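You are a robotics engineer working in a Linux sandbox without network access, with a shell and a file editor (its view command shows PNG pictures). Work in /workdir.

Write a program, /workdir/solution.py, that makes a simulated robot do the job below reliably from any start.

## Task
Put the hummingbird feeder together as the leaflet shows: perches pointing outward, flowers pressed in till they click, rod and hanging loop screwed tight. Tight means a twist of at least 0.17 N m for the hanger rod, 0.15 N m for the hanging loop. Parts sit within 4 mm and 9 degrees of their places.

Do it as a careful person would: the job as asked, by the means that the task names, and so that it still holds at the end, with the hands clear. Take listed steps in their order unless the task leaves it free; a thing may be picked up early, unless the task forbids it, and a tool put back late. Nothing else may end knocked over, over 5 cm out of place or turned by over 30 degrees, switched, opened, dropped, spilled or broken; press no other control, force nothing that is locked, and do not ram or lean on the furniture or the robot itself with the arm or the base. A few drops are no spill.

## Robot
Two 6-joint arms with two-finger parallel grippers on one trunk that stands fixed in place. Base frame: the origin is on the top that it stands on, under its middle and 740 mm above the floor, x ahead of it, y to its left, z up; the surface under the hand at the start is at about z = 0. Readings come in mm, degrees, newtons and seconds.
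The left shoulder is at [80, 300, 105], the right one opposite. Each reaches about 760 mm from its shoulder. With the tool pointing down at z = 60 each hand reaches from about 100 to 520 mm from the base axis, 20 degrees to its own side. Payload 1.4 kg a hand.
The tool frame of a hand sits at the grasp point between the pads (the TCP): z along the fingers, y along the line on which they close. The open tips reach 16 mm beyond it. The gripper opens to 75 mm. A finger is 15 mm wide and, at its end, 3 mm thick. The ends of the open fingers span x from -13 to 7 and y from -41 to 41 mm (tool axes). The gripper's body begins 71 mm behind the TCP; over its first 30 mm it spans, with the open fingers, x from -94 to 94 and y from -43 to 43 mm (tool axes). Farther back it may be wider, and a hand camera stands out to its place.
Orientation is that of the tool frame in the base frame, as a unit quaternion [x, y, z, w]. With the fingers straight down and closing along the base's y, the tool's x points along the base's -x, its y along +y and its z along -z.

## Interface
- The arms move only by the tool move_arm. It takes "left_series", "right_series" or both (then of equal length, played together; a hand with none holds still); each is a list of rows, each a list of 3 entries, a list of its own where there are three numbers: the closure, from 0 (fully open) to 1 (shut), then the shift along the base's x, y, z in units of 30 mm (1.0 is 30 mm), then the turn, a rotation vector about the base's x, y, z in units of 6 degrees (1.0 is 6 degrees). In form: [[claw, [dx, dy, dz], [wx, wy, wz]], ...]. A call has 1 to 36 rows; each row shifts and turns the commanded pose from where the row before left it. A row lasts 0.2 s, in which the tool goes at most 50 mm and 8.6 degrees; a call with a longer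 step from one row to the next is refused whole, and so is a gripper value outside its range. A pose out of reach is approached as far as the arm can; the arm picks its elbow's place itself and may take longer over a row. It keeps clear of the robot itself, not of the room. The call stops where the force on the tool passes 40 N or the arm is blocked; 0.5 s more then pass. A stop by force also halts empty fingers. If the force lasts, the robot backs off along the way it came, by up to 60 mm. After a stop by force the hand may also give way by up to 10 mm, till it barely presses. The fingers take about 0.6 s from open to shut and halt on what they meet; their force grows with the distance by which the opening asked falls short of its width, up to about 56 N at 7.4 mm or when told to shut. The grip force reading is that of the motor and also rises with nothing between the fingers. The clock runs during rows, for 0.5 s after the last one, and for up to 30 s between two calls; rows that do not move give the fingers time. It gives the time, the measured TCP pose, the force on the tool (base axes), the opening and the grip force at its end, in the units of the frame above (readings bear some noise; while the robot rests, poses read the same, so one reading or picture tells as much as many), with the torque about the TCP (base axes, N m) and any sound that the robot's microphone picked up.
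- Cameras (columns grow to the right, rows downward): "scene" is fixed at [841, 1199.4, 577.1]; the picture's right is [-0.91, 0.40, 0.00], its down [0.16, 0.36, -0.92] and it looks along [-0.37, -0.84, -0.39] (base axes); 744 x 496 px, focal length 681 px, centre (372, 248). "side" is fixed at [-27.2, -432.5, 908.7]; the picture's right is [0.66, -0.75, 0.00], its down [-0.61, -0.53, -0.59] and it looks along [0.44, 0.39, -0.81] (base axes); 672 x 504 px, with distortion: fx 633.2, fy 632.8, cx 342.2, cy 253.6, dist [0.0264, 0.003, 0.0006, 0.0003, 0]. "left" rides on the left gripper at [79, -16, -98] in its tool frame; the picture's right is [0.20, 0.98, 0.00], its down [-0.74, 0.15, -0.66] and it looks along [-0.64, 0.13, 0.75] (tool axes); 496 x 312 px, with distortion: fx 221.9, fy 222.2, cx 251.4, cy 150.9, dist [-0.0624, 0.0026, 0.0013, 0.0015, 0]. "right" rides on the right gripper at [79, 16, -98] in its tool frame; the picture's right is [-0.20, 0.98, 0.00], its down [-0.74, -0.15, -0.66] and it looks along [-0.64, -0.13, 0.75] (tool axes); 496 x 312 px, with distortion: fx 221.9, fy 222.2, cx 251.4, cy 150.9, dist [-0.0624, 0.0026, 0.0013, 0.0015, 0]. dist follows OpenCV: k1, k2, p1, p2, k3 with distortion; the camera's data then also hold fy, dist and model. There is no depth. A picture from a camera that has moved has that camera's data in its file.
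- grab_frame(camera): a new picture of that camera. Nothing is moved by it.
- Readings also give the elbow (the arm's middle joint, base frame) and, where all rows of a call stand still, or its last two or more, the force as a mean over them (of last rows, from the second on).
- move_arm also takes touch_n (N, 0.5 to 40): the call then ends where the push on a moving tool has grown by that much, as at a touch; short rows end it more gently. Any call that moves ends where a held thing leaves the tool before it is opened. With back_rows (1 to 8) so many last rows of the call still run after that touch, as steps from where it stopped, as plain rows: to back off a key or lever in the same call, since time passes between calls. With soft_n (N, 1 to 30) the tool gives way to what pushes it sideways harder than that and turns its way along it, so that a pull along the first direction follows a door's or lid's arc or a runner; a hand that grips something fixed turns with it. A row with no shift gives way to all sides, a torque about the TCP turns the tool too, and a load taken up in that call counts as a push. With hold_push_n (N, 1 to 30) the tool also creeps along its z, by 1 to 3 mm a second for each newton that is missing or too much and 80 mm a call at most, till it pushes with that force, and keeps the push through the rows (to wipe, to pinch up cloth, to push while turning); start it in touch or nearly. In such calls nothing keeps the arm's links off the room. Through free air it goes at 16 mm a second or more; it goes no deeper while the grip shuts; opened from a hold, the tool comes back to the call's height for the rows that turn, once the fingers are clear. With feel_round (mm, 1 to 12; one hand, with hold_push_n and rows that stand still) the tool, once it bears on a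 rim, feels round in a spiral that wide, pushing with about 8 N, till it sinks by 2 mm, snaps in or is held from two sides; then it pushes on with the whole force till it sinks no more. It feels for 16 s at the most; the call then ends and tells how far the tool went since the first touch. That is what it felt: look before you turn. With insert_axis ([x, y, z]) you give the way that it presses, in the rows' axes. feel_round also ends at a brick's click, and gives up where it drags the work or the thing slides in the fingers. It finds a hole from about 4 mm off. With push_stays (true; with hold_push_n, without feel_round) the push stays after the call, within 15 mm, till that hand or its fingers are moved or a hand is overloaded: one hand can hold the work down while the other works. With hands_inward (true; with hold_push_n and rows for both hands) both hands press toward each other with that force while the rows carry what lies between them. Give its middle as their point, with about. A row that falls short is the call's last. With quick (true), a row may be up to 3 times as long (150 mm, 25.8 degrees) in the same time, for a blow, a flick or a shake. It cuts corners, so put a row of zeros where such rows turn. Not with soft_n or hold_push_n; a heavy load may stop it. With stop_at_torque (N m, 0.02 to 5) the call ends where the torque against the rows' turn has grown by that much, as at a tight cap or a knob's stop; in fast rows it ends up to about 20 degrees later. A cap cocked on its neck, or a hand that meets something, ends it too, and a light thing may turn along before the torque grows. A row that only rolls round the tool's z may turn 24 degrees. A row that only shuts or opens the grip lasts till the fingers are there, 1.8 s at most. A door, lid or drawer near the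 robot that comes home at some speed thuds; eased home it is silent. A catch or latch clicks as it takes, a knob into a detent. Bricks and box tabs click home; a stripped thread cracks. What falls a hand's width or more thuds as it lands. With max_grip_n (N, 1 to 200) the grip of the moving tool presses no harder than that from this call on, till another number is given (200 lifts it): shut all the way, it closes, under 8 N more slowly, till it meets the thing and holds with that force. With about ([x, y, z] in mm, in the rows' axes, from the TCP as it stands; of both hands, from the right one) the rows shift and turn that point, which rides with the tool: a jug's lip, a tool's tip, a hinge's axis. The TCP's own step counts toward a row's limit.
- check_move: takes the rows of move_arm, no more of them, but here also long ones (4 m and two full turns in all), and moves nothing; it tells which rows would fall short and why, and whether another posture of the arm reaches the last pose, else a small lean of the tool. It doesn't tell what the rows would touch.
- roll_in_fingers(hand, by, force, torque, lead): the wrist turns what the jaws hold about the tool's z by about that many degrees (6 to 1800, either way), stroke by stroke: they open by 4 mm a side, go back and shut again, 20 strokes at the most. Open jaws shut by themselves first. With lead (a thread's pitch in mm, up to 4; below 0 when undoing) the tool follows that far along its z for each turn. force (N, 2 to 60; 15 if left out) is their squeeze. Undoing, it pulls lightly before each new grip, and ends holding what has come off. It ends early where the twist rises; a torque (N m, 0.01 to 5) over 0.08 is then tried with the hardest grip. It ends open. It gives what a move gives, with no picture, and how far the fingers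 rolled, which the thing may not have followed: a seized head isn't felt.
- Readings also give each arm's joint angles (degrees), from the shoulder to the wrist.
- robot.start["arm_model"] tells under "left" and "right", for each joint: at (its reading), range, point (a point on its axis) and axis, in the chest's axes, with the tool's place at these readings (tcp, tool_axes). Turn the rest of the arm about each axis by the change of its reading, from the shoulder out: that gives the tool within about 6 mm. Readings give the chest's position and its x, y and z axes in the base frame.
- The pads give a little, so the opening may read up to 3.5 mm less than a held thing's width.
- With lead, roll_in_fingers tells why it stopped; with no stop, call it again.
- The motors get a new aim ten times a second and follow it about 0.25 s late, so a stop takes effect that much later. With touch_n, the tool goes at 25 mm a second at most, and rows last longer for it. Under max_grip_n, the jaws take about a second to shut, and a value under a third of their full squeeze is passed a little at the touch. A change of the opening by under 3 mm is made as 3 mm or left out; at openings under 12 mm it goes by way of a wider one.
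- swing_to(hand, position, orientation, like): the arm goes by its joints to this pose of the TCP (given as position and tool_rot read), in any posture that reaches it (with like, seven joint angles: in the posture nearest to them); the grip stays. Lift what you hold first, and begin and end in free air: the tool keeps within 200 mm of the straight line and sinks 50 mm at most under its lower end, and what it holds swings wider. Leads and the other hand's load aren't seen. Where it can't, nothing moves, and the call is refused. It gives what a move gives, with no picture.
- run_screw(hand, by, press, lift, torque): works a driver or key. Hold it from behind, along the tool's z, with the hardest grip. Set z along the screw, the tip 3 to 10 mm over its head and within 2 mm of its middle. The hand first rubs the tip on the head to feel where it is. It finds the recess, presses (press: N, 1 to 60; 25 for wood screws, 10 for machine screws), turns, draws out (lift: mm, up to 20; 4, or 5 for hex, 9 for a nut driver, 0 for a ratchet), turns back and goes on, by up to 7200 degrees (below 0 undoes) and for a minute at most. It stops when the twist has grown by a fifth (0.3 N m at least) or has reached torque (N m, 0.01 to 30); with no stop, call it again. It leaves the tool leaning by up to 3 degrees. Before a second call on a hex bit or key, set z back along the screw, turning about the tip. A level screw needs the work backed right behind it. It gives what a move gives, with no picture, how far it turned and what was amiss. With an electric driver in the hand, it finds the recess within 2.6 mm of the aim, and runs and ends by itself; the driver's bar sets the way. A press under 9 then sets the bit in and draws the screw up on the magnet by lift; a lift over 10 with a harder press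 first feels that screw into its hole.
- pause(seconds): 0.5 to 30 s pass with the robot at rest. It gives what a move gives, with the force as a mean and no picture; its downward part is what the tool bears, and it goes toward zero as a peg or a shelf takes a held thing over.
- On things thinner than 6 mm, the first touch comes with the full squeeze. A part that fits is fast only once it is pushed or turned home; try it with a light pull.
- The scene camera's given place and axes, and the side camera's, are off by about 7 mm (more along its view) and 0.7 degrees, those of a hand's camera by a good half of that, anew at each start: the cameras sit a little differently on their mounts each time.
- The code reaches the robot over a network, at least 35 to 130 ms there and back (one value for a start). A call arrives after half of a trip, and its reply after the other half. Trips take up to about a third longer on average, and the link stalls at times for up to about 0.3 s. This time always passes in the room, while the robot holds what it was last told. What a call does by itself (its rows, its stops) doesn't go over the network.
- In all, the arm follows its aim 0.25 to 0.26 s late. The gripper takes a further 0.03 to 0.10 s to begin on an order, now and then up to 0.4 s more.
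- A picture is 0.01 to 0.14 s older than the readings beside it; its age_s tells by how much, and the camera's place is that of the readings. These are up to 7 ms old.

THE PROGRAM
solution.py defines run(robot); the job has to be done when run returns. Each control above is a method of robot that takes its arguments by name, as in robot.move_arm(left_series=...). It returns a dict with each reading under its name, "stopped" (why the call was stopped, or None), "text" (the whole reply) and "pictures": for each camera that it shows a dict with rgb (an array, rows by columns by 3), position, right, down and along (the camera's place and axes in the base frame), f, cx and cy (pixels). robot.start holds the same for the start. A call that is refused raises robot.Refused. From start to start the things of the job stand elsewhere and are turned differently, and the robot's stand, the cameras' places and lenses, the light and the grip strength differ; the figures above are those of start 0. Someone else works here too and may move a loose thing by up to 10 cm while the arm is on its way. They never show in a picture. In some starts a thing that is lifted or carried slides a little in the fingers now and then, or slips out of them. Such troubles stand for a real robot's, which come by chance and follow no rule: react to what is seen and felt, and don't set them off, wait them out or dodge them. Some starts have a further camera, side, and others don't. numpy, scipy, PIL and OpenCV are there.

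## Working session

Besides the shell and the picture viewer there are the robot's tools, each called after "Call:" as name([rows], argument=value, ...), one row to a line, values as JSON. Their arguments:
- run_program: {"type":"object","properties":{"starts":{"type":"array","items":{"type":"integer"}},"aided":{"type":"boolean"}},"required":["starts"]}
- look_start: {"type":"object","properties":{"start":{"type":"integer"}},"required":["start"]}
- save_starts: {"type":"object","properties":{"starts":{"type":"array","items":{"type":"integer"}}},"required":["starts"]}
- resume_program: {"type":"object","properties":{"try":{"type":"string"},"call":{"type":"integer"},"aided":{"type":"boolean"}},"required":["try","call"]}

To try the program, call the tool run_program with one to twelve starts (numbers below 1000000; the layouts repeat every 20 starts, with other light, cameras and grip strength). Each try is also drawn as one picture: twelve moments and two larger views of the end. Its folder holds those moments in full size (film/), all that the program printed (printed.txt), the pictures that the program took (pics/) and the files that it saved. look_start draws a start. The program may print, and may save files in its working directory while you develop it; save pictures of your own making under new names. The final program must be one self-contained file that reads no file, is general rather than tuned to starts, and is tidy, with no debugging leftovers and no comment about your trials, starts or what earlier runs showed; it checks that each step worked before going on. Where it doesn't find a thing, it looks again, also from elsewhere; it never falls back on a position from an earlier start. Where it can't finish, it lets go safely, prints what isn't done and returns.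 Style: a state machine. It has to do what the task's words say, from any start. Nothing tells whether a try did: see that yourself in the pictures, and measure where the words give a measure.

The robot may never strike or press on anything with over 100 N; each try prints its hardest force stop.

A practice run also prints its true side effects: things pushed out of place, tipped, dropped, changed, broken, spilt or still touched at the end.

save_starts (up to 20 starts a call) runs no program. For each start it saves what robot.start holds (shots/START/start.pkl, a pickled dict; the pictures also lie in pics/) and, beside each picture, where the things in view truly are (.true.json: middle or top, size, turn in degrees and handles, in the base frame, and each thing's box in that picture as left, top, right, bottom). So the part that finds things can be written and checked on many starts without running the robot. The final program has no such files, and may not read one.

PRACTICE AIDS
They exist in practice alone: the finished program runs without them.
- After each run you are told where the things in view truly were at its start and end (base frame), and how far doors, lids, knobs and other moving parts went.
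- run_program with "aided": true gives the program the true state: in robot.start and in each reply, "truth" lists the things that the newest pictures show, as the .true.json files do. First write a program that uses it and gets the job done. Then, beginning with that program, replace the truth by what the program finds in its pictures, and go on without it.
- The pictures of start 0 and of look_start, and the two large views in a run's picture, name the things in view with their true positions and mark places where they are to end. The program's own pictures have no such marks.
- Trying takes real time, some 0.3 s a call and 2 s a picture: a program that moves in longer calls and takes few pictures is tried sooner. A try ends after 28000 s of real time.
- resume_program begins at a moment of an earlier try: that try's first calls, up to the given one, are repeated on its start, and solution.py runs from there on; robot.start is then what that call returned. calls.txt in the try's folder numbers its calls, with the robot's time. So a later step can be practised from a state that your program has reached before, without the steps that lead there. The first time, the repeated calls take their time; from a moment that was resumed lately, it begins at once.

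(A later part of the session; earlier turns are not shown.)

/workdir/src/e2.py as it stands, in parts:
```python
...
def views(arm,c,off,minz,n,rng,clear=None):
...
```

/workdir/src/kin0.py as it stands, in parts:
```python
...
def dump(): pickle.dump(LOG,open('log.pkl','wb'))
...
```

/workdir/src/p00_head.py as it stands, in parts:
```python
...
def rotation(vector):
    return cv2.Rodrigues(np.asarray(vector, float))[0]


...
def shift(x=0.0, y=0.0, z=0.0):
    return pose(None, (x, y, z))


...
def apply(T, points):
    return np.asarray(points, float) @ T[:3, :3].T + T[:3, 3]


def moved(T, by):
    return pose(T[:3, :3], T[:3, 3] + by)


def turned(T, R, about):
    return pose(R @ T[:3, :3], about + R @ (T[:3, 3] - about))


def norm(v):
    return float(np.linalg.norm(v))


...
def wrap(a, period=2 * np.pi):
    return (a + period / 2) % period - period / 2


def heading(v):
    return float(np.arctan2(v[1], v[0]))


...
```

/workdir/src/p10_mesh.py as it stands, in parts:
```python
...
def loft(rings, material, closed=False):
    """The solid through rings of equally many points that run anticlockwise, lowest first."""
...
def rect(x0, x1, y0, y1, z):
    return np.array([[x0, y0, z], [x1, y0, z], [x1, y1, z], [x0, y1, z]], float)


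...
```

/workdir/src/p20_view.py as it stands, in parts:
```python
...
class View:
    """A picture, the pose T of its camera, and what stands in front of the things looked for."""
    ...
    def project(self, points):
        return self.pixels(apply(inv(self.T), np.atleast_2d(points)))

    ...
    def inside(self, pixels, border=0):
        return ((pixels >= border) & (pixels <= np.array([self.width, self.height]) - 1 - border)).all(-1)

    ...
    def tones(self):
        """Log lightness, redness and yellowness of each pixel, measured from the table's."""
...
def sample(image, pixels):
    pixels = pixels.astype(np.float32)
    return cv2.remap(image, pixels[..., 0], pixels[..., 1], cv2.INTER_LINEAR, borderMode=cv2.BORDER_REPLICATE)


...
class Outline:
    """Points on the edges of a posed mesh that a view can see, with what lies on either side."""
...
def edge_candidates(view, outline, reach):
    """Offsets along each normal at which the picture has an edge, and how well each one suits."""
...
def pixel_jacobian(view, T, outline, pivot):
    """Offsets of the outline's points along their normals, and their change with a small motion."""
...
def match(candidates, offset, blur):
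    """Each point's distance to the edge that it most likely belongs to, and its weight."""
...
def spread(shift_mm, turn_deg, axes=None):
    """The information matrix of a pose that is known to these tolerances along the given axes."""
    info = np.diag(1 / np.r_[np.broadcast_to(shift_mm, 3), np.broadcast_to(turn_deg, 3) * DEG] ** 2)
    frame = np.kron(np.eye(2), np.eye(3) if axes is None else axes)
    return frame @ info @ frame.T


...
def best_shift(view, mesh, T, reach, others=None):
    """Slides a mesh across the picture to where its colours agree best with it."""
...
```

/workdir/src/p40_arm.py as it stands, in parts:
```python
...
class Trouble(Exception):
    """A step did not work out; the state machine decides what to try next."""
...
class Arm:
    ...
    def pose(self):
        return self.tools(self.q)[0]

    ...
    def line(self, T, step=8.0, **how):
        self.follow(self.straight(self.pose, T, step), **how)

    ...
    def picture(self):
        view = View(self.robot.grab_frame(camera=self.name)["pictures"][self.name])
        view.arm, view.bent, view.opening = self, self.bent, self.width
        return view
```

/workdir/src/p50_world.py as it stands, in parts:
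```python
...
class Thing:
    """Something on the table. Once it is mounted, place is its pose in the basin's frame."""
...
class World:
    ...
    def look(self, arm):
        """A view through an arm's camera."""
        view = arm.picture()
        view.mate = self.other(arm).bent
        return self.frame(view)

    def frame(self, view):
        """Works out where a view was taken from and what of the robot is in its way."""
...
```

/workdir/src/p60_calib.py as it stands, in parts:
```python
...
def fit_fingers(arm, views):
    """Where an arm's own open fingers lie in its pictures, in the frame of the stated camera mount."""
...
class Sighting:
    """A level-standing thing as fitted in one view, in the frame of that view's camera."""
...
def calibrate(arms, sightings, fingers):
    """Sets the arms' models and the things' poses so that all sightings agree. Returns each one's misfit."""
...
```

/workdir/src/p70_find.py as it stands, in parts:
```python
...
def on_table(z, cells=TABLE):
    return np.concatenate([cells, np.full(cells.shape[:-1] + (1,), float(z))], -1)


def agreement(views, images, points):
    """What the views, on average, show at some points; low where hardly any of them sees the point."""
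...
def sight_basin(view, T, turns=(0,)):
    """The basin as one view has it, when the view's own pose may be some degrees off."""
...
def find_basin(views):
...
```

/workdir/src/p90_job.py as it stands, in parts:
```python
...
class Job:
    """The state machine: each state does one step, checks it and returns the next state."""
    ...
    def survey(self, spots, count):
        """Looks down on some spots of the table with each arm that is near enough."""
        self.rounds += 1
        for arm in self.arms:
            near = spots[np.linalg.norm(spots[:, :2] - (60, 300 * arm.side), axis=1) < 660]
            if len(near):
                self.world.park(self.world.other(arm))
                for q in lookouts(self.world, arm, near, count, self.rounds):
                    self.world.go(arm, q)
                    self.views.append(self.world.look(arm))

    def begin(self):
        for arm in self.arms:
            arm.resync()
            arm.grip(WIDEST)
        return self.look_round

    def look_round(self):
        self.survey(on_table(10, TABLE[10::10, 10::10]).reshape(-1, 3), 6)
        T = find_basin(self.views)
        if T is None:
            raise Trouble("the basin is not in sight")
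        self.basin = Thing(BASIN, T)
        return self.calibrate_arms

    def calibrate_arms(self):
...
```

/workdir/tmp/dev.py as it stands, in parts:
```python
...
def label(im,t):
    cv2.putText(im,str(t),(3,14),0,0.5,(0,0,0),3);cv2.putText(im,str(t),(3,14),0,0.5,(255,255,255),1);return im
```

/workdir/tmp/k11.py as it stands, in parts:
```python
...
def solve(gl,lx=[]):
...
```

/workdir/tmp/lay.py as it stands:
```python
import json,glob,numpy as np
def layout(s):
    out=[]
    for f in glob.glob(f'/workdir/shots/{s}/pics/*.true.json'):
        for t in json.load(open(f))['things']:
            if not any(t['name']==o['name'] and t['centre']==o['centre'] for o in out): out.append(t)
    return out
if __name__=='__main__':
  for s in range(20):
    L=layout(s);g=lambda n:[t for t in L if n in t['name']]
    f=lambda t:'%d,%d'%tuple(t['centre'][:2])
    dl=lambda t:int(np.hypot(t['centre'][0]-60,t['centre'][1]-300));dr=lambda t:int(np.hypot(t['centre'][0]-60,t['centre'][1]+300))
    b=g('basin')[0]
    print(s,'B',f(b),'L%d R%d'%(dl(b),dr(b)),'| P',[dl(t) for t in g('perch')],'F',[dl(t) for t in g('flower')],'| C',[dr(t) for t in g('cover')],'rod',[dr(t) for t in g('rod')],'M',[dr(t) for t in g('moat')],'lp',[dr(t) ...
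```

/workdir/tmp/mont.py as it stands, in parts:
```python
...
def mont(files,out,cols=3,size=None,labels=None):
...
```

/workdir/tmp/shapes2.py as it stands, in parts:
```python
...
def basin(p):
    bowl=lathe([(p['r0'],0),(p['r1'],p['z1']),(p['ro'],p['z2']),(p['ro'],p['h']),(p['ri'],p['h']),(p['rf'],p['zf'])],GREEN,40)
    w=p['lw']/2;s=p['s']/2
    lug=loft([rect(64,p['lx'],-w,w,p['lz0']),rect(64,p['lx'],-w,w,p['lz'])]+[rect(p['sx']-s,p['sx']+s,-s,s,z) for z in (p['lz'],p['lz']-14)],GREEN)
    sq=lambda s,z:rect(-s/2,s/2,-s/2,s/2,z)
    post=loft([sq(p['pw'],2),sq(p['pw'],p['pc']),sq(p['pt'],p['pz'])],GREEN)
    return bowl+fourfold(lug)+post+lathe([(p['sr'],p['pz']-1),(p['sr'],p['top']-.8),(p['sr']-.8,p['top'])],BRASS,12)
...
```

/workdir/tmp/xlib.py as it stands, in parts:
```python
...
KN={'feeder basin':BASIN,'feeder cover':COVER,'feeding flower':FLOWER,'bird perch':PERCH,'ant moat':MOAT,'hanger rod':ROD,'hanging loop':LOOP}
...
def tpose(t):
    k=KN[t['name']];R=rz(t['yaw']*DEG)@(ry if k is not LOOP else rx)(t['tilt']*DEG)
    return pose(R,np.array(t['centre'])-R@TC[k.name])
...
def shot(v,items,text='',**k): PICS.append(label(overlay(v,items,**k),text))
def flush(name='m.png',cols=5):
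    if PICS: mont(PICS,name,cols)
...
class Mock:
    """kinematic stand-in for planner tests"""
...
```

Call:
run_program(starts=[10,11,12,13,14,15,16,17,18,19], aided=true)

```text
start 10: the program ran to its end; ended at 168 s after 68 calls; force stops 0; side effects: none; picture: runs/034_start10/film.png
truly, at the start (base frame, mm): feeder basin middle [400.0, 0.0, 34.0], turned -90.0 degrees; feeder cover middle [266.0, -252.0, 10.0], turned -28.0 degrees; bird perch middle [424.0, 482.0, 6.0], turned -80.0 degrees; bird perch middle [298.0, 140.0, 6.0], turned -153.0 degrees; bird perch middle [148.0, 24.0, 6.0], turned 132.0 degrees; bird perch middle [235.0, -107.0, 6.0], turned 165.0 degrees; ant moat middle [540.0, -313.0, 10.0], turned -147.0 degrees; feeding flower middle [435.0, 421.0, 10.0], turned 77.0 degrees; feeding flower middle [477.0, 146.0, 11.0], turned 59.0 degrees; feeding flower middle [500.0, 214.0, 11.0], turned 106.0 degrees; feeding flower middle [527.0, 53.0, 11.0], turned 16.0 degrees; hanger rod middle [470.0, -210.0, 66.0], turned -90.0 degrees; hanging loop middle [421.0, -408.0, 8.0], turned 174.0 degrees; leaflet middle [672.0, -31.0, 133.0], turned -90.0 degrees
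truly, at the end (base frame, mm): feeder basin middle [400.0, 0.0, 34.0], turned -90.0 degrees; feeder cover middle [266.0, -252.0, 10.0], turned -28.0 degrees; bird perch middle [424.0, 482.0, 6.0], turned -80.0 degrees; bird perch middle [298.0, 140.0, 6.0], turned -153.0 degrees; bird perch middle [148.0, 24.0, 6.0], turned 132.0 degrees; bird perch middle [235.0, -107.0, 6.0], turned 165.0 degrees; ant moat middle [540.0, -313.0, 10.0], turned -147.0 degrees; feeding flower middle [435.0, 421.0, 10.0], turned 77.0 degrees; feeding flower middle [477.0, 146.0, 11.0], turned 59.0 degrees; feeding flower middle [500.0, 214.0, 11.0], turned 106.0 degrees; feeding flower middle [527.0, 53.0, 11.0], turned 16.0 degrees; hanger rod middle [470.0, -210.0, 66.0], turned -90.0 degrees; hanging loop middle [421.0, -408.0, 8.0], turned 174.0 degrees; leaflet middle [672.0, -31.0, 133.0], turned -90.0 degrees
begin 1.9 3.9 0
look_round 48.2 83.2 12
calibrate_arms 167.8 126.5 28
[407.14 -11.  ]

start 11: the program ran to its end; ended at 178 s after 69 calls; force stops 0; side effects: none; picture: runs/034_start11/film.png
truly, at the start (base frame, mm): feeder basin middle [291.0, -22.0, 34.0], turned 92.0 degrees; feeder cover middle [244.0, -241.0, 10.0], turned -83.0 degrees; bird perch middle [442.0, 220.0, 6.0], turned -63.0 degrees; bird perch middle [162.0, 115.0, 6.0], turned -81.0 degrees; bird perch middle [527.0, 326.0, 6.0], turned 79.0 degrees; bird perch middle [160.0, 299.0, 6.0], turned 98.0 degrees; ant moat middle [393.0, -447.0, 10.0], turned 80.0 degrees; feeding flower middle [363.0, 419.0, 11.0], turned -165.0 degrees; feeding flower middle [383.0, 374.0, 10.0], turned 164.0 degrees; feeding flower middle [264.0, 338.0, 10.0], turned 81.0 degrees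; feeding flower middle [240.0, 153.0, 11.0], turned 47.0 degrees; hanger rod middle [420.0, -260.0, 66.0], turned -90.0 degrees; hanging loop middle [449.0, -321.0, 14.0], turned -33.0 degrees; leaflet middle [588.0, 52.0, 133.0], turned -88.0 degrees
truly, at the end (base frame, mm): feeder basin middle [291.0, -22.0, 34.0], turned 92.0 degrees; feeder cover middle [244.0, -241.0, 10.0], turned -83.0 degrees; bird perch middle [442.0, 220.0, 6.0], turned -63.0 degrees; bird perch middle [162.0, 115.0, 6.0], turned -81.0 degrees; bird perch middle [527.0, 326.0, 6.0], turned 79.0 degrees; bird perch middle [160.0, 299.0, 6.0], turned 98.0 degrees; ant moat middle [393.0, -447.0, 10.0], turned 80.0 degrees; feeding flower middle [363.0, 419.0, 11.0], turned -165.0 degrees; feeding flower middle [383.0, 374.0, 10.0], turned 164.0 degrees; feeding flower middle [264.0, 338.0, 10.0], turned 81.0 degrees; feeding flower middle [240.0, 153.0, 11.0], turned 47.0 degrees; hanger rod middle [420.0, -260.0, 66.0], turned -90.0 degrees; hanging loop middle [449.0, -321.0, 14.0], turned -33.0 degrees; leaflet middle [588.0, 52.0, 133.0], turned -88.0 degrees
begin 2.0 4.0 0
look_round 48.5 83.9 12
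calibrate_arms 178.0 130.4 28
[275.36 -17.76]

start 12: the program ran to its end; ended at 187 s after 71 calls; force stops 0; side effects: none; picture: runs/034_start12/film.png
truly, at the start (base frame, mm): feeder basin middle [349.0, 189.0, 34.0], turned 115.0 degrees; feeder cover middle [164.0, -61.0, 10.0], turned -148.0 degrees; bird perch middle [247.0, 454.0, 12.0], turned -40.0 degrees; bird perch middle [283.0, 629.0, 6.0], turned 46.0 degrees; bird perch middle [287.0, 359.0, 15.0], turned 0.0 degrees; bird perch middle [156.0, 195.0, 6.0], turned 165.0 degrees; ant moat middle [500.0, -134.0, 10.0], turned 101.0 degrees; feeding flower middle [206.0, 360.0, 11.0], turned -70.0 degrees; feeding flower middle [467.0, 387.0, 11.0], turned 121.0 degrees; feeding flower middle [455.0, 546.0, 11.0], turned 113.0 degrees; feeding flower middle [408.0, 390.0, 11.0], turned -66.0 degrees; hanger rod middle [420.0, -60.0, 66.0], turned -90.0 degrees; hanging loop middle [407.0, -150.0, 19.0], turned -34.0 degrees; leaflet middle [620.0, 158.0, 133.0], turned -87.0 degrees
truly, at the end (base frame, mm): feeder basin middle [349.0, 189.0, 34.0], turned 115.0 degrees; feeder cover middle [164.0, -61.0, 10.0], turned -148.0 degrees; bird perch middle [247.0, 454.0, 12.0], turned -40.0 degrees; bird perch middle [283.0, 629.0, 6.0], turned 46.0 degrees; bird perch middle [287.0, 359.0, 15.0], turned 0.0 degrees; bird perch middle [156.0, 195.0, 6.0], turned 165.0 degrees; ant moat middle [500.0, -134.0, 10.0], turned 101.0 degrees; feeding flower middle [206.0, 360.0, 11.0], turned -70.0 degrees; feeding flower middle [467.0, 387.0, 11.0], turned 121.0 degrees; feeding flower middle [455.0, 546.0, 11.0], turned 113.0 degrees; feeding flower middle [408.0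, 390.0, 11.0], turned -66.0 degrees; hanger rod middle [420.0, -60.0, 66.0], turned -90.0 degrees; hanging loop middle [407.0, -150.0, 19.0], turned -34.0 degrees; leaflet middle [620.0, 158.0, 133.0], turned -87.0 degrees
begin 2.0 4.0 0
look_round 48.7 84.0 12
calibrate_arms 186.9 134.4 28
[350.1  191.76]

start 13: the program ran to its end; ended at 191 s after 70 calls; force stops 0; side effects: none; picture: runs/034_start13/film.png
truly, at the start (base frame, mm): feeder basin middle [355.0, -206.0, 34.0], turned -101.0 degrees; feeder cover middle [197.0, -427.0, 10.0], turned 100.0 degrees; bird perch middle [532.0, 156.0, 6.0], turned 4.0 degrees; bird perch middle [527.0, 30.0, 6.0], turned -54.0 degrees; bird perch middle [271.0, 34.0, 6.0], turned -21.0 degrees; bird perch middle [262.0, 134.0, 6.0], turned -54.0 degrees; ant moat middle [450.0, -551.0, 22.0], turned 25.0 degrees; feeding flower middle [347.0, -44.0, 11.0], turned 148.0 degrees; feeding flower middle [429.0, -58.0, 11.0], turned 8.0 degrees; feeding flower middle [388.0, 265.0, 11.0], turned -63.0 degrees; feeding flower middle [396.0, 232.0, 10.0], turned 6.0 degrees; hanger rod middle [470.0, -410.0, 66.0], turned -90.0 degrees; hanging loop middle [550.0, -475.0, 8.0], turned -171.0 degrees
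truly, at the end (base frame, mm): feeder basin middle [355.0, -206.0, 34.0], turned -101.0 degrees; feeder cover middle [197.0, -427.0, 10.0], turned 100.0 degrees; bird perch middle [532.0, 156.0, 6.0], turned 4.0 degrees; bird perch middle [527.0, 30.0, 6.0], turned -54.0 degrees; bird perch middle [271.0, 34.0, 6.0], turned -21.0 degrees; bird perch middle [262.0, 134.0, 6.0], turned -54.0 degrees; ant moat middle [450.0, -551.0, 22.0], turned 25.0 degrees; feeding flower middle [347.0, -44.0, 11.0], turned 148.0 degrees; feeding flower middle [429.0, -58.0, 11.0], turned 8.0 degrees; feeding flower middle [388.0, 265.0, 11.0], turned -63.0 degrees; feeding flower middle [396.0, 232.0, 10.0], turned 6.0 degrees; hanger rod middle [470.0, -410.0, 66.0], turned -90.0 degrees; hanging loop middle [550.0, -475.0, 8.0], turned -171.0 degrees
begin 1.9 3.9 0
look_round 47.4 82.4 12
calibrate_arms 190.6 145.3 28
[ 349.77 -197.52]

start 14: the program ran to its end; ended at 181 s after 71 calls; force stops 0; side effects: none; picture: runs/034_start14/film.png
truly, at the start (base frame, mm): feeder basin middle [413.0, 6.0, 34.0], turned 6.0 degrees; feeder cover middle [260.0, -279.0, 10.0], turned -33.0 degrees; bird perch middle [556.0, 315.0, 6.0], turned -152.0 degrees; bird perch middle [581.0, 441.0, 6.0], turned -107.0 degrees; bird perch middle [281.0, 146.0, 6.0], turned -85.0 degrees; bird perch middle [266.0, -53.0, 6.0], turned 75.0 degrees; ant moat middle [506.0, -355.0, 10.0], turned -163.0 degrees; feeding flower middle [498.0, 278.0, 11.0], turned 167.0 degrees; feeding flower middle [293.0, 242.0, 11.0], turned 116.0 degrees; feeding flower middle [432.0, 465.0, 11.0], turned -155.0 degrees; feeding flower middle [339.0, 187.0, 11.0], turned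 17.0 degrees; hanger rod middle [470.0, -160.0, 66.0], turned -90.0 degrees; hanging loop middle [430.0, -293.0, 7.0], turned -9.0 degrees; leaflet middle [639.0, -13.0, 133.0], turned -92.0 degrees
truly, at the end (base frame, mm): feeder basin middle [413.0, 6.0, 34.0], turned 6.0 degrees; feeder cover middle [260.0, -279.0, 10.0], turned -33.0 degrees; bird perch middle [556.0, 315.0, 6.0], turned -152.0 degrees; bird perch middle [581.0, 441.0, 6.0], turned -107.0 degrees; bird perch middle [281.0, 146.0, 6.0], turned -85.0 degrees; bird perch middle [266.0, -53.0, 6.0], turned 75.0 degrees; ant moat middle [506.0, -355.0, 10.0], turned -163.0 degrees; feeding flower middle [498.0, 278.0, 11.0], turned 167.0 degrees; feeding flower middle [293.0, 242.0, 11.0], turned 116.0 degrees; feeding flower middle [432.0, 465.0, 11.0], turned -155.0 degrees; feeding flower middle [339.0, 187.0, 11.0], turned 17.0 degrees; hanger rod middle [470.0, -160.0, 66.0], turned -90.0 degrees; hanging loop middle [430.0, -293.0, 7.0], turned -9.0 degrees; leaflet middle [639.0, -13.0, 133.0], turned -92.0 degrees
begin 2.4 4.3 0
look_round 48.1 82.9 12
calibrate_arms 180.6 131.3 28
[421.13   5.25]

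start 15: the program ran to its end; ended at 182 s after 70 calls; force stops 0; side effects: none; picture: runs/034_start15/film.png
truly, at the start (base frame, mm): feeder basin middle [369.0, -38.0, 34.0], turned -84.0 degrees; feeder cover middle [220.0, -280.0, 10.0], turned -99.0 degrees; bird perch middle [475.0, 265.0, 6.0], turned 86.0 degrees; bird perch middle [289.0, 104.0, 6.0], turned -6.0 degrees; bird perch middle [129.0, 188.0, 6.0], turned -42.0 degrees; bird perch middle [203.0, 347.0, 6.0], turned 71.0 degrees; ant moat middle [209.0, -116.0, 10.0], turned -155.0 degrees; feeding flower middle [255.0, 404.0, 11.0], turned 63.0 degrees; feeding flower middle [204.0, 169.0, 11.0], turned 7.0 degrees; feeding flower middle [189.0, -36.0, 11.0], turned -101.0 degrees; feeding flower middle [383.0, 101.0, 11.0], turned 88.0 degrees; hanger rod middle [420.0, -260.0, 66.0], turned -90.0 degrees; hanging loop middle [472.0, -438.0, 8.0], turned 128.0 degrees; leaflet middle [590.0, -29.0, 133.0], turned -91.0 degrees
truly, at the end (base frame, mm): feeder basin middle [369.0, -38.0, 34.0], turned -84.0 degrees; feeder cover middle [220.0, -280.0, 10.0], turned -99.0 degrees; bird perch middle [475.0, 265.0, 6.0], turned 86.0 degrees; bird perch middle [289.0, 104.0, 6.0], turned -6.0 degrees; bird perch middle [129.0, 188.0, 6.0], turned -42.0 degrees; bird perch middle [203.0, 347.0, 6.0], turned 71.0 degrees; ant moat middle [209.0, -116.0, 10.0], turned -155.0 degrees; feeding flower middle [255.0, 404.0, 11.0], turned 63.0 degrees; feeding flower middle [204.0, 169.0, 11.0], turned 7.0 degrees; feeding flower middle [189.0, -36.0, 11.0], turned -101.0 degrees; feeding flower middle [383.0, 101.0, 11.0], turned 88.0 degrees; hanger rod middle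 [420.0, -260.0, 66.0], turned -90.0 degrees; hanging loop middle [472.0, -438.0, 8.0], turned 128.0 degrees; leaflet middle [590.0, -29.0, 133.0], turned -91.0 degrees
begin 2.0 4.1 0
look_round 48.2 84.3 12
calibrate_arms 182.2 145.7 28
[367.52 -42.86]

start 16: the program ran to its end; ended at 193 s after 72 calls; force stops 0; side effects: none; picture: runs/034_start16/film.png
truly, at the start (base frame, mm): feeder basin middle [416.0, 5.0, 34.0], turned -117.0 degrees; feeder cover middle [307.0, -334.0, 10.0], turned -125.0 degrees; bird perch middle [431.0, 509.0, 6.0], turned -116.0 degrees; bird perch middle [222.0, -10.0, 6.0], turned -18.0 degrees; bird perch middle [106.0, 150.0, 6.0], turned -172.0 degrees; bird perch middle [312.0, 430.0, 6.0], turned -72.0 degrees; ant moat middle [550.0, -387.0, 10.0], turned -75.0 degrees; feeding flower middle [351.0, 142.0, 10.0], turned -17.0 degrees; feeding flower middle [219.0, 134.0, 11.0], turned -156.0 degrees; feeding flower middle [254.0, 337.0, 11.0], turned 70.0 degrees; feeding flower middle [511.0, 370.0, 11.0], turned -69.0 degrees; hanger rod middle [470.0, -210.0, 66.0], turned -90.0 degrees; hanging loop middle [564.0, -284.0, 8.0], turned 76.0 degrees; leaflet middle [660.0, -22.0, 133.0], turned -90.0 degrees
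truly, at the end (base frame, mm): feeder basin middle [416.0, 5.0, 34.0], turned -117.0 degrees; feeder cover middle [307.0, -334.0, 10.0], turned -125.0 degrees; bird perch middle [431.0, 509.0, 6.0], turned -116.0 degrees; bird perch middle [222.0, -10.0, 6.0], turned -18.0 degrees; bird perch middle [106.0, 150.0, 6.0], turned -172.0 degrees; bird perch middle [312.0, 430.0, 6.0], turned -72.0 degrees; ant moat middle [550.0, -387.0, 10.0], turned -75.0 degrees; feeding flower middle [351.0, 142.0, 10.0], turned -17.0 degrees; feeding flower middle [219.0, 134.0, 11.0], turned -156.0 degrees; feeding flower middle [254.0, 337.0, 11.0], turned 70.0 degrees; feeding flower middle [511.0, 370.0, 11.0], turned -69.0 degrees; hanger rod middle [470.0, -210.0, 66.0], turned -90.0 degrees; hanging loop middle [564.0, -284.0, 8.0], turned 76.0 degrees; leaflet middle [660.0, -22.0, 133.0], turned -90.0 degrees
begin 1.9 3.8 0
look_round 48.0 83.3 12
calibrate_arms 193.1 142.3 28
[407.3   10.95]

start 17: the program ran to its end; ended at 208 s after 72 calls; force stops 0; side effects: none; picture: runs/034_start17/film.png
truly, at the start (base frame, mm): feeder basin middle [228.0, 67.0, 34.0], turned -31.0 degrees; feeder cover middle [226.0, -208.0, 10.0], turned -29.0 degrees; bird perch middle [416.0, 149.0, 6.0], turned -20.0 degrees; bird perch middle [286.0, 257.0, 19.0], turned 16.0 degrees; bird perch middle [431.0, 286.0, 6.0], turned -13.0 degrees; bird perch middle [407.0, 486.0, 6.0], turned -21.0 degrees; ant moat middle [307.0, -384.0, 10.0], turned 141.0 degrees; feeding flower middle [487.0, 289.0, 11.0], turned -54.0 degrees; feeding flower middle [267.0, 372.0, 10.0], turned 63.0 degrees; feeding flower middle [416.0, 9.0, 11.0], turned 167.0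 degrees; feeding flower middle [218.0, 346.0, 11.0], turned 162.0 degrees; hanger rod middle [420.0, -210.0, 66.0], turned -90.0 degrees; hanging loop middle [467.0, -399.0, 8.0], turned -20.0 degrees; leaflet middle [604.0, -73.0, 133.0], turned -96.0 degrees
truly, at the end (base frame, mm): feeder basin middle [228.0, 67.0, 34.0], turned -31.0 degrees; feeder cover middle [226.0, -208.0, 10.0], turned -29.0 degrees; bird perch middle [416.0, 149.0, 6.0], turned -20.0 degrees; bird perch middle [286.0, 257.0, 19.0], turned 16.0 degrees; bird perch middle [431.0, 286.0, 6.0], turned -13.0 degrees; bird perch middle [407.0, 486.0, 6.0], turned -21.0 degrees; ant moat middle [307.0, -384.0, 10.0], turned 141.0 degrees; feeding flower middle [487.0, 289.0, 11.0], turned -54.0 degrees; feeding flower middle [267.0, 372.0, 10.0], turned 63.0 degrees; feeding flower middle [416.0, 9.0, 11.0], turned 167.0 degrees; feeding flower middle [218.0, 346.0, 11.0], turned 162.0 degrees; hanger rod middle [420.0, -210.0, 66.0], turned -90.0 degrees; hanging loop middle [467.0, -399.0, 8.0], turned -20.0 degrees
begin 2.1 4.2 0
look_round 49.8 86.3 12
calibrate_arms 207.6 149.7 28
[234.85  49.06]

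start 18: the program ran to its end; ended at 178 s after 69 calls; force stops 0; side effects: none; picture: runs/034_start18/film.png
truly, at the start (base frame, mm): feeder basin middle [381.0, -61.0, 34.0], turned -13.0 degrees; feeder cover middle [232.0, -403.0, 10.0], turned 19.0 degrees; bird perch middle [205.0, 286.0, 6.0], turned -45.0 degrees; bird perch middle [496.0, 338.0, 6.0], turned -138.0 degrees; bird perch middle [412.0, 350.0, 6.0], turned -39.0 degrees; bird perch middle [565.0, 201.0, 6.0], turned 44.0 degrees; ant moat middle [329.0, -227.0, 10.0], turned -139.0 degrees; feeding flower middle [297.0, 185.0, 11.0], turned 80.0 degrees; feeding flower middle [465.0, 268.0, 11.0], turned -76.0 degrees; feeding flower middle [281.0, 94.0, 11.0], turned -1.0 degrees; feeding flower middle [490.0, 113.0, 11.0], turned 47.0 degrees; hanger rod middle [470.0, -310.0, 66.0], turned -90.0 degrees; hanging loop middle [556.0, -391.0, 8.0], turned 50.0 degrees; leaflet middle [609.0, -86.0, 133.0], turned -89.0 degrees
truly, at the end (base frame, mm): feeder basin middle [381.0, -61.0, 34.0], turned -13.0 degrees; feeder cover middle [232.0, -403.0, 10.0], turned 19.0 degrees; bird perch middle [205.0, 286.0, 6.0], turned -45.0 degrees; bird perch middle [496.0, 338.0, 6.0], turned -138.0 degrees; bird perch middle [412.0, 350.0, 6.0], turned -39.0 degrees; bird perch middle [565.0, 201.0, 6.0], turned 44.0 degrees; ant moat middle [329.0, -227.0, 10.0], turned -139.0 degrees; feeding flower middle [297.0, 185.0, 11.0], turned 80.0 degrees; feeding flower middle [465.0, 268.0, 11.0], turned -76.0 degrees; feeding flower middle [281.0, 94.0, 11.0], turned -1.0 degrees; feeding flower middle [490.0, 113.0, 11.0], turned 47.0 degrees; hanger rod middle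 [470.0, -310.0, 66.0], turned -90.0 degrees; hanging loop middle [556.0, -391.0, 8.0], turned 50.0 degrees; leaflet middle [609.0, -86.0, 133.0], turned -89.0 degrees
begin 2.4 4.3 0
look_round 48.4 83.5 12
calibrate_arms 178.3 133.8 28
[384.99 -62.12]

start 19: the program ran to its end; ended at 182 s after 71 calls; force stops 0; side effects: none; picture: runs/034_start19/film.png
truly, at the start (base frame, mm): feeder basin middle [423.0, -85.0, 34.0], turned -109.0 degrees; feeder cover middle [230.0, -308.0, 10.0], turned -91.0 degrees; bird perch middle [207.0, 180.0, 6.0], turned -13.0 degrees; bird perch middle [272.0, 170.0, 6.0], turned -100.0 degrees; bird perch middle [312.0, 92.0, 6.0], turned -112.0 degrees; bird perch middle [149.0, 74.0, 6.0], turned 169.0 degrees; ant moat middle [384.0, -481.0, 10.0], turned 5.0 degrees; feeding flower middle [482.0, 239.0, 11.0], turned -95.0 degrees; feeding flower middle [234.0, -42.0, 11.0], turned 109.0 degrees; feeding flower middle [370.0, 358.0, 11.0], turned -151.0 degrees; feeding flower middle [466.0, 161.0, 11.0], turned 123.0 degrees; hanger rod middle [470.0, -310.0, 66.0], turned -90.0 degrees; hanging loop middle [498.0, -257.0, 8.0], turned -8.0 degrees; leaflet middle [677.0, -102.0, 133.0], turned -90.0 degrees
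truly, at the end (base frame, mm): feeder basin middle [423.0, -85.0, 34.0], turned -109.0 degrees; feeder cover middle [230.0, -308.0, 10.0], turned -91.0 degrees; bird perch middle [207.0, 180.0, 6.0], turned -13.0 degrees; bird perch middle [272.0, 170.0, 6.0], turned -100.0 degrees; bird perch middle [312.0, 92.0, 6.0], turned -112.0 degrees; bird perch middle [149.0, 74.0, 6.0], turned 169.0 degrees; ant moat middle [384.0, -481.0, 10.0], turned 5.0 degrees; feeding flower middle [482.0, 239.0, 11.0], turned -95.0 degrees; feeding flower middle [234.0, -42.0, 11.0], turned 109.0 degrees; feeding flower middle [370.0, 358.0, 11.0], turned -151.0 degrees; feeding flower middle [466.0, 161.0, 11.0], turned 123.0 degrees; hanger rod middle [470.0, -310.0, 66.0], turned -90.0 degrees; hanging loop middle [498.0, -257.0, 8.0], turned -8.0 degrees; leaflet middle [677.0, -102.0, 133.0], turned -90.0 degrees
begin 2.0 4.0 0
look_round 49.0 84.9 12
calibrate_arms 181.9 134.4 28
[430.91 -94.75]
```

```bash
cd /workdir
python - <<'E'
s=open('src/p90_job.py').read()
s=s.replace('''                self.views.append(self.world.look(arm))
        return None
''','''                self.views.append(self.world.look(arm))
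        self.learn_arms()
        return None

    def learn_arms(self):
        fingers = {arm: fit_fingers(arm, self.views) for arm in self.arms}
        for _ in range(2):
            seen = [(view, sight_basin(view, self.basin.T)) for view in self.views]
            sightings = [Sighting(view, self.basin, found) for view, found in seen if found.score > 0.55 and found.seen > 150]
            if min(sum(s.arm is arm for s in sightings) for arm in self.arms) < 5:
                raise Trouble("the basin was not seen often enough to calibrate")
            misfits = calibrate(self.arms, sightings, fingers)
            for view in self.views:
                self.world.frame(view)
        self.misfits = misfits
''');open('src/p90_job.py','w').write(s)
E
cat > tmp/rlib.py <<'E'
from xlib import *
def replay(s,cal=True):
    job=Job(Mock(s));f=glob.glob(f'/workdir/runs/03[34]_start{s}/v.pkl')[0]
    A={a.side:a for a in job.arms}
    if cal:
        C,B=pickle.load(open(f'/workdir/tmp/cal{s}.pkl','rb'));job.basin=Thing(BASIN,B)
        for a,c in zip(job.arms,C): a.base,a.offsets,a.mount=c
    for d in pickle.load(open(f,'rb')):
        v=View(d['pic'],np.eye(4));v.arm,v.bent,v.opening,v.mate=A[d['side']],d['bent'],d['opening'],d['mate'];job.views.append(job.world.frame(v))
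    return job
def sees(v,p,b=20):
    px=v.project(p);return v.inside(px,b)[0] and sample(v.clear,px[None])[0,0]>.5 and apply(inv(v.T),p)[2]>.55*norm(p-v.T[:3,3])
E
cat > tmp/d2.py <<'E'
from rlib import *
for s in range(int(sys.argv[1]),20,2):
    job=replay(s,False);t=time.time();job.basin=Thing(BASIN,find_basin(job.views[:12]));job.learn_arms();dt=time.time()-t
    pickle.dump(([(a.base,a.offsets,a.mount) for a in job.arms],job.basin.T),open(f'cal{s}.pkl','wb'))
    L=layout(s);b=[t for t in L if 'basin' in t['name']][0]
    out=[]
    for t in L:
        if t['name'] in ('feeding flower','feeder cover','ant moat') and t['tilt']==0:
            k=KN[t['name']];T=tpose(t);c=apply(T,k.centre)
            for a in job.arms:
                vs=sorted([v for v in job.views if v.arm is a and sees(v,c)],key=lambda v:norm(v.T[:3,3]-c))[:3]
                e=[]
                for v in vs:
                    f=fit([v],k.mesh,best_shift(v,k.mesh,T,10),spread((20,20,.1),(1,1,10)),reach=4,prior=T)
                    if f.score>.6 and norm(v.T[:3,3]-c)<480: e.append(norm((f.T-T)[:2,3]))
                out+=e
    print(s,'%.1fs'%dt,len(job.misfits),'mis med %.1f max %.1f'%(np.median(job.misfits),job.misfits.max()),'basin',(job.basin.T[:2,3]-b['centre'][:2]).round(1),round(wrap(heading(job.basin.T[:3,0])/DEG-b['yaw'],90),1),'others med %.1f max %.1f'%(np.median(out),max(out)))
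E
cd tmp; python d2.py 0 > a.txt & python d2.py 1 > b.txt; wait; cat a.txt b.txt | sort -n
```

```text
0 12.3s 21 mis med 2.1 max 3.5 basin [-0.2 -0.4] -0.0 others med 1.2 max 2.5
1 12.3s 22 mis med 1.8 max 3.6 basin [-0.4  0.4] -0.3 others med 1.2 max 2.6
2 8.8s 22 mis med 2.0 max 4.8 basin [-1.4  0.4] 0.2 others med 1.1 max 2.8
3 8.4s 20 mis med 2.1 max 4.9 basin [-1.  -0.4] 0.3 others med 1.4 max 3.2
4 8.4s 21 mis med 2.5 max 7.7 basin [-1.  -0.4] -0.1 others med 1.2 max 2.1
5 8.7s 21 mis med 1.7 max 11.1 basin [ 0.2 -0.1] -0.0 others med 0.9 max 2.3
6 7.4s 22 mis med 2.2 max 7.3 basin [-1.2  0.4] -0.2 others med 1.6 max 4.0
7 5.9s 20 mis med 1.7 max 4.9 basin [-1.1  0.6] -0.6 others med 1.3 max 2.7
8 6.8s 22 mis med 2.1 max 5.4 basin [0.  0.2] 0.0 others med 0.7 max 2.1
9 8.0s 22 mis med 2.4 max 6.0 basin [ 0.  -0.1] 0.2 others med 0.9 max 3.1
10 7.9s 21 mis med 1.8 max 5.2 basin [-0.  -0.8] 0.2 others med 1.1 max 3.2
11 7.9s 22 mis med 2.1 max 4.1 basin [-1.4 -0.7] -0.0 others med 1.4 max 3.5
12 8.3s 20 mis med 2.0 max 17.6 basin [-0.7 -0.2] -0.6 others med 1.1 max 2.7
13 8.3s 20 mis med 2.1 max 5.3 basin [-0.7  1. ] 0.3 others med 1.3 max 4.1
14 7.6s 21 mis med 1.7 max 3.9 basin [-0.5  0.2] 0.1 others med 1.9 max 3.1
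15 7.7s 22 mis med 2.2 max 3.4 basin [-0.1  0.2] -0.3 others med 2.2 max 3.9
16 6.9s 20 mis med 2.6 max 3.6 basin [-0.6  0.5] -0.8 others med 2.1 max 5.1
17 6.2s 20 mis med 2.0 max 4.7 basin [-1.2 -1.2] 0.9 others med 1.9 max 5.9
18 7.8s 21 mis med 1.9 max 4.5 basin [-0.8  0.6] -0.3 others med 1.5 max 3.4
19 8.3s 22 mis med 2.1 max 3.7 basin [-0.4 -1. ] -0.7 others med 2.0 max 3.8
```

```bash
cd /workdir/tmp; cat > d3.py <<'E'
from rlib import *
def ortho(views,z,x0,x1,y0,y1,res):
    G=np.stack(np.meshgrid(np.arange(x1,x0,-res),np.arange(y1,y0,-res),indexing='ij'),-1);P=on_table(z,G)
    for v in views: v.tones()
    return np.dstack([agreement(views,[np.ascontiguousarray(v.rgb[:,:,c])*float(110/np.exp(v.white[0])) for v in views],P) for c in (2,1,0)]).clip(0,255).astype(np.uint8)
if __name__=='__main__':
    ims=[]
    for s in map(int,sys.argv[1:]):
        job=replay(s);im=ortho(job.views,5,-100,800,-750,800,2.)
        for x in range(-100,801,100): cv2.line(im,(0,(800-x)//2),(8,(800-x)//2),(0,255,255));cv2.putText(im,str(x),(9,(800-x)//2+4),0,.35,(0,255,255))
        for y in range(-700,801,100): cv2.putText(im,str(y),((800-y)//2-10,445),0,.35,(0,255,255))
        ims.append(label(im,s))
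    mont(ims,'m.png',2)
E
python d3.py 0 12 13 17
```

```text
(no output)
```

View /workdir/tmp/m.png

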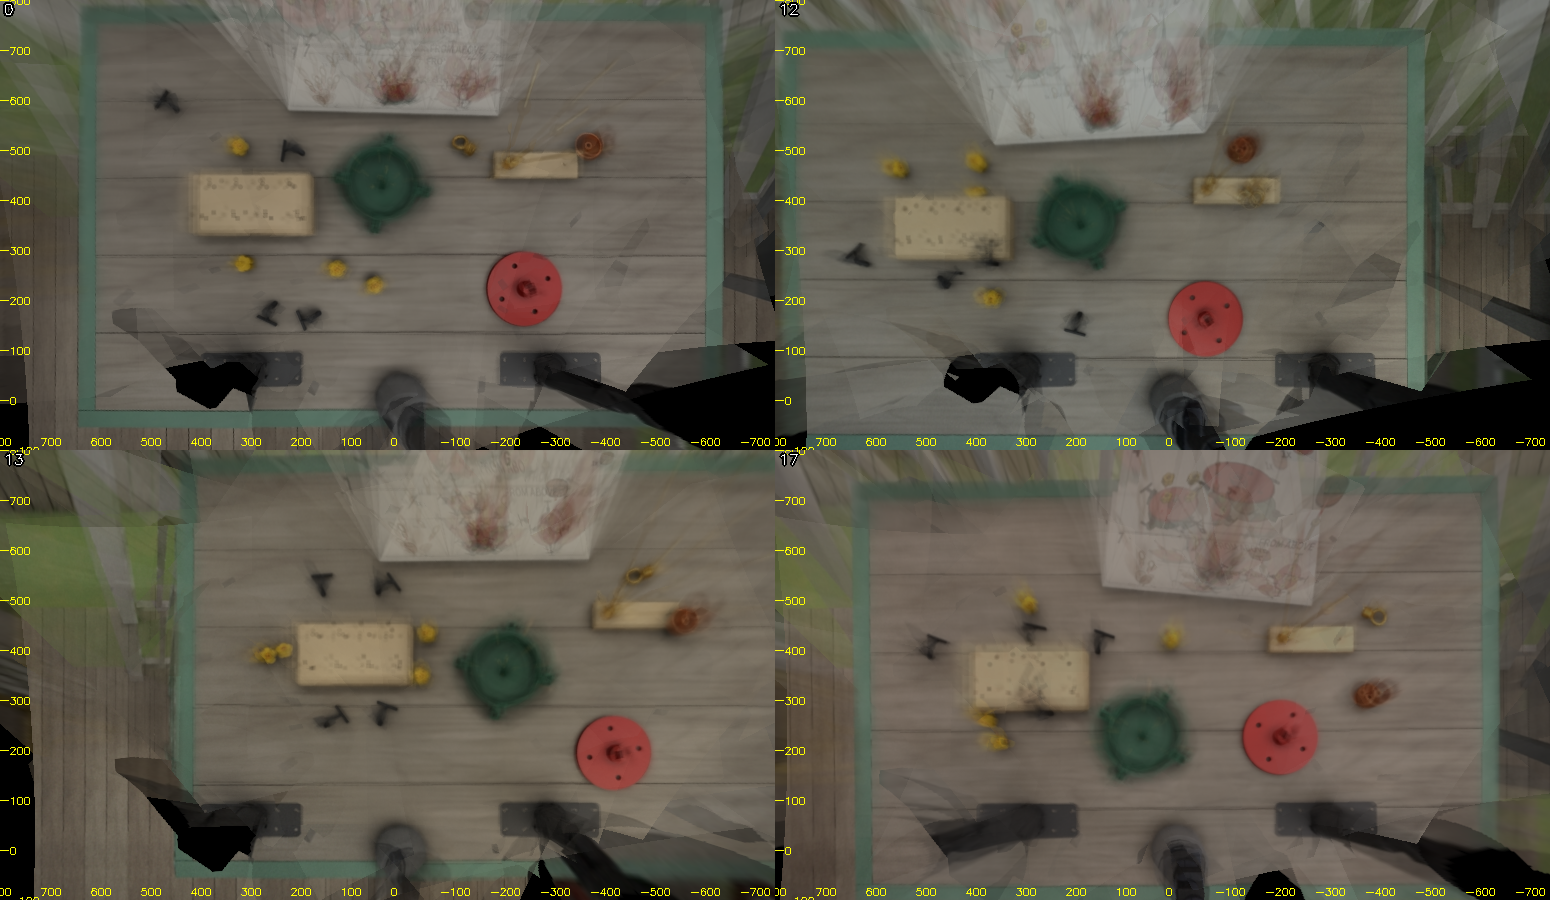

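```bash
cd /workdir/tmp; cat > d4.py <<'E'
from rlib import *
def pfit(groups,make,p,iters=6,reach=(8,8,4,4,2.5,2.5),free=(0,1,5)):
    """groups: list of [views,T]"""
    p=np.array(p,float);n=len(p);k=len(free)
    for span in reach:
        m=make(*p);dV=[(make(*(p+.1*np.eye(n)[i])).V-m.V)/.1 for i in range(n)]
        N=n+k*len(groups);H=np.eye(N)*1e-3;g=np.zeros(N)
        for gi,(views,T) in enumerate(groups):
            for v in views:
                o=Outline(v,m,T,None,300)
                if not len(o.point): continue
                miss,w=match(edge_candidates(v,o,span),np.zeros(len(o.point)),span*.4)
                _,J=pixel_jacobian(v,T,o,T[:3,3]);A=np.zeros((len(w),N));A[:,n+k*gi:n+k*gi+k]=J[:,free]
                for i in range(n): A[:,i]=(J[:,:3]*((dV[i][o.edge[:,0]]*(1-o.t)+dV[i][o.edge[:,1]]*o.t)@T[:3,:3].T)).sum(1)
                H+=A.T@(A*w[:,None]);g+=A.T@(w*miss)
        x=np.linalg.solve(H,g);p+=x[:n]
        for gi,gr in enumerate(groups):
            d=np.zeros(6);d[list(free)]=x[n+k*gi:n+k*gi+k];gr[1]=moved(turned(gr[1],rotation(d[3:]),gr[1][:3,3]),d[:3])
    return p
if __name__=='__main__':
  J={s:replay(s) for s in (0,12,13,17)}
  for name,p,P in (('tray',(232,116,17),{0:(390,290),12:(340,440),13:(390,90),17:(340,290)}),('board',(168,50,12),{0:(470,-270),12:(420,-120),13:(470,-470),17:(420,-270)})):
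    mk=lambda l,w,h: box(-w/2,w/2,-l/2,l/2,0,h,WOOD)
    for s,c in P.items():
        vs=sorted([v for v in J[s].views if sees(v,np.r_[c,10.],-20)],key=lambda v:norm(v.T[:2,3]-c))[:10]
        G=[[vs,shift(*c)]];q=pfit(G,mk,p);print(name,s,q,G[0][1][:2,3],heading(G[0][1][:3,0])/DEG)
        if s in (12,17):
            for v in vs[:2]: shot(v,[(mk(*q),G[0][1])],s)
  flush('m.png',4)
E
python d4.py
```

```text
tray 0 [229.45 115.75  22.26] [389.69 289.25] 0.055471848477372465
tray 12 [230.81 116.05  22.16] [340.18 440.63] -0.19705515437042295
tray 13 [229.57 116.18  21.93] [389.01  90.34] 0.10168655135885625
tray 17 [229.92 117.08  21.77] [338.13 289.39] 0.26979953242608234
board 0 [168.82  48.71  11.62] [ 469.56 -270.42] -0.18191985844881506
board 12 [169.44  49.17  11.67] [ 418.39 -119.32] 0.06373041194398373
board 13 [162.27  49.33  11.08] [ 468.77 -466.61] -0.20642626387678464
board 17 [170.22  49.8   11.07] [ 421.5  -270.16] 0.40207181786270324
```

View /workdir/tmp/m.png

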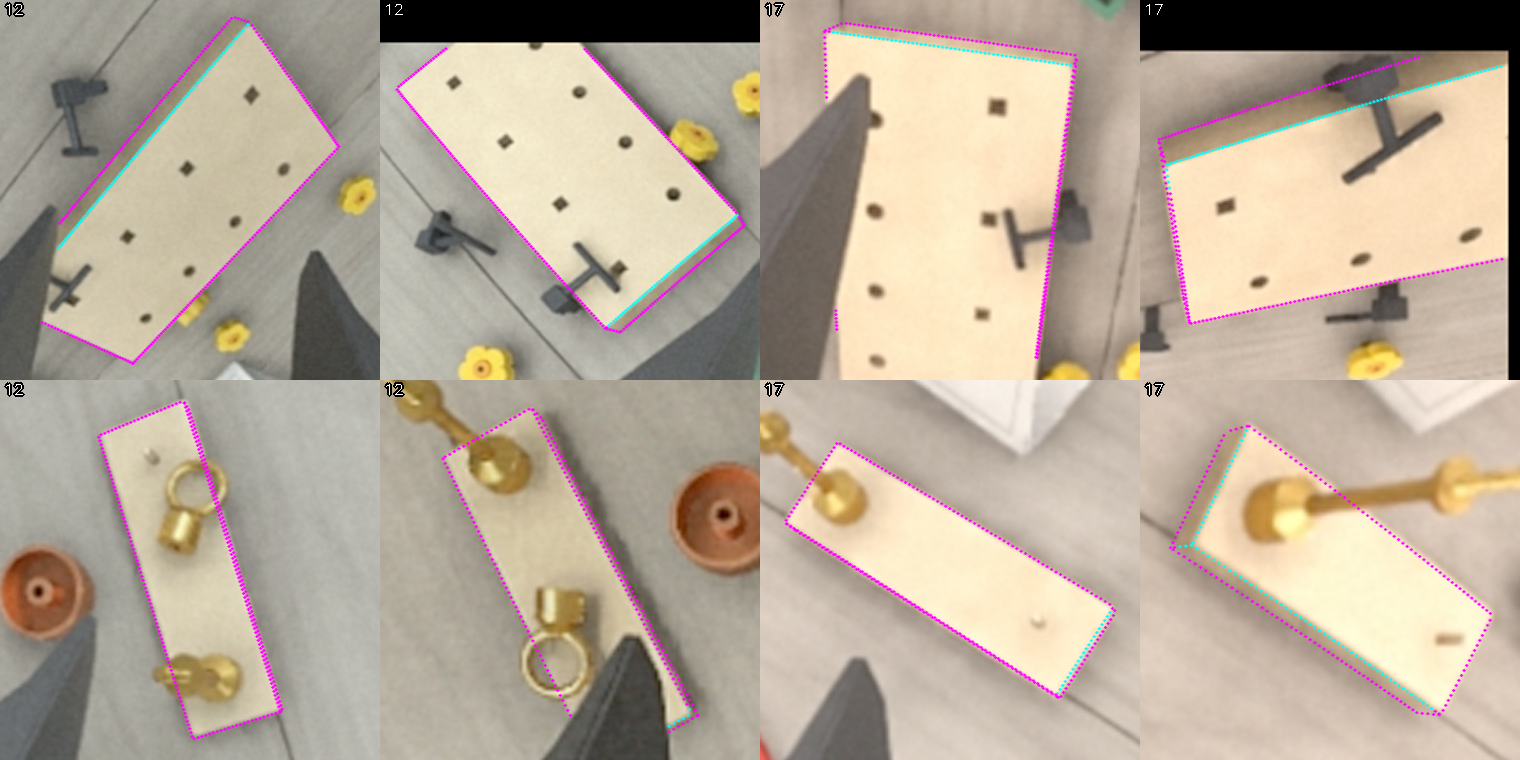

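```bash
cd /workdir/tmp; cat > d5.py <<'E'
from d4 import *
def mk(w,y0,y1,h,t): # frame: x toward far side, y along width
    return loft([rect(y0,y0+t,-w/2,w/2,0),rect(y1,y1+t,-w/2,w/2,h)],NOTHING)
for s in (0,17,12):
    job=replay(s);t=[t for t in layout(s) if 'leaf' in t['name']][0];T=pose(rz((t['yaw']+90)*DEG),t['centre'][:2]+[0])
    c=apply(T,[-40,0,80]);vs=sorted([v for v in job.views if sees(v,c,10)],key=lambda v:-norm(v.T[:3,3]-c))[:3]
    m=loft([rect(-96,-90,-210,210,0),rect(90,96,-210,210,265)],WOOD)
    for v in vs: shot(v,[(m,T)],s,size=380)
    v=View(job.robot.start['pictures']['scene']);shot(v,[(m,T)],s,size=380)
flush('m.png',4)
E
python d5.py
```

```text
(no output)
```

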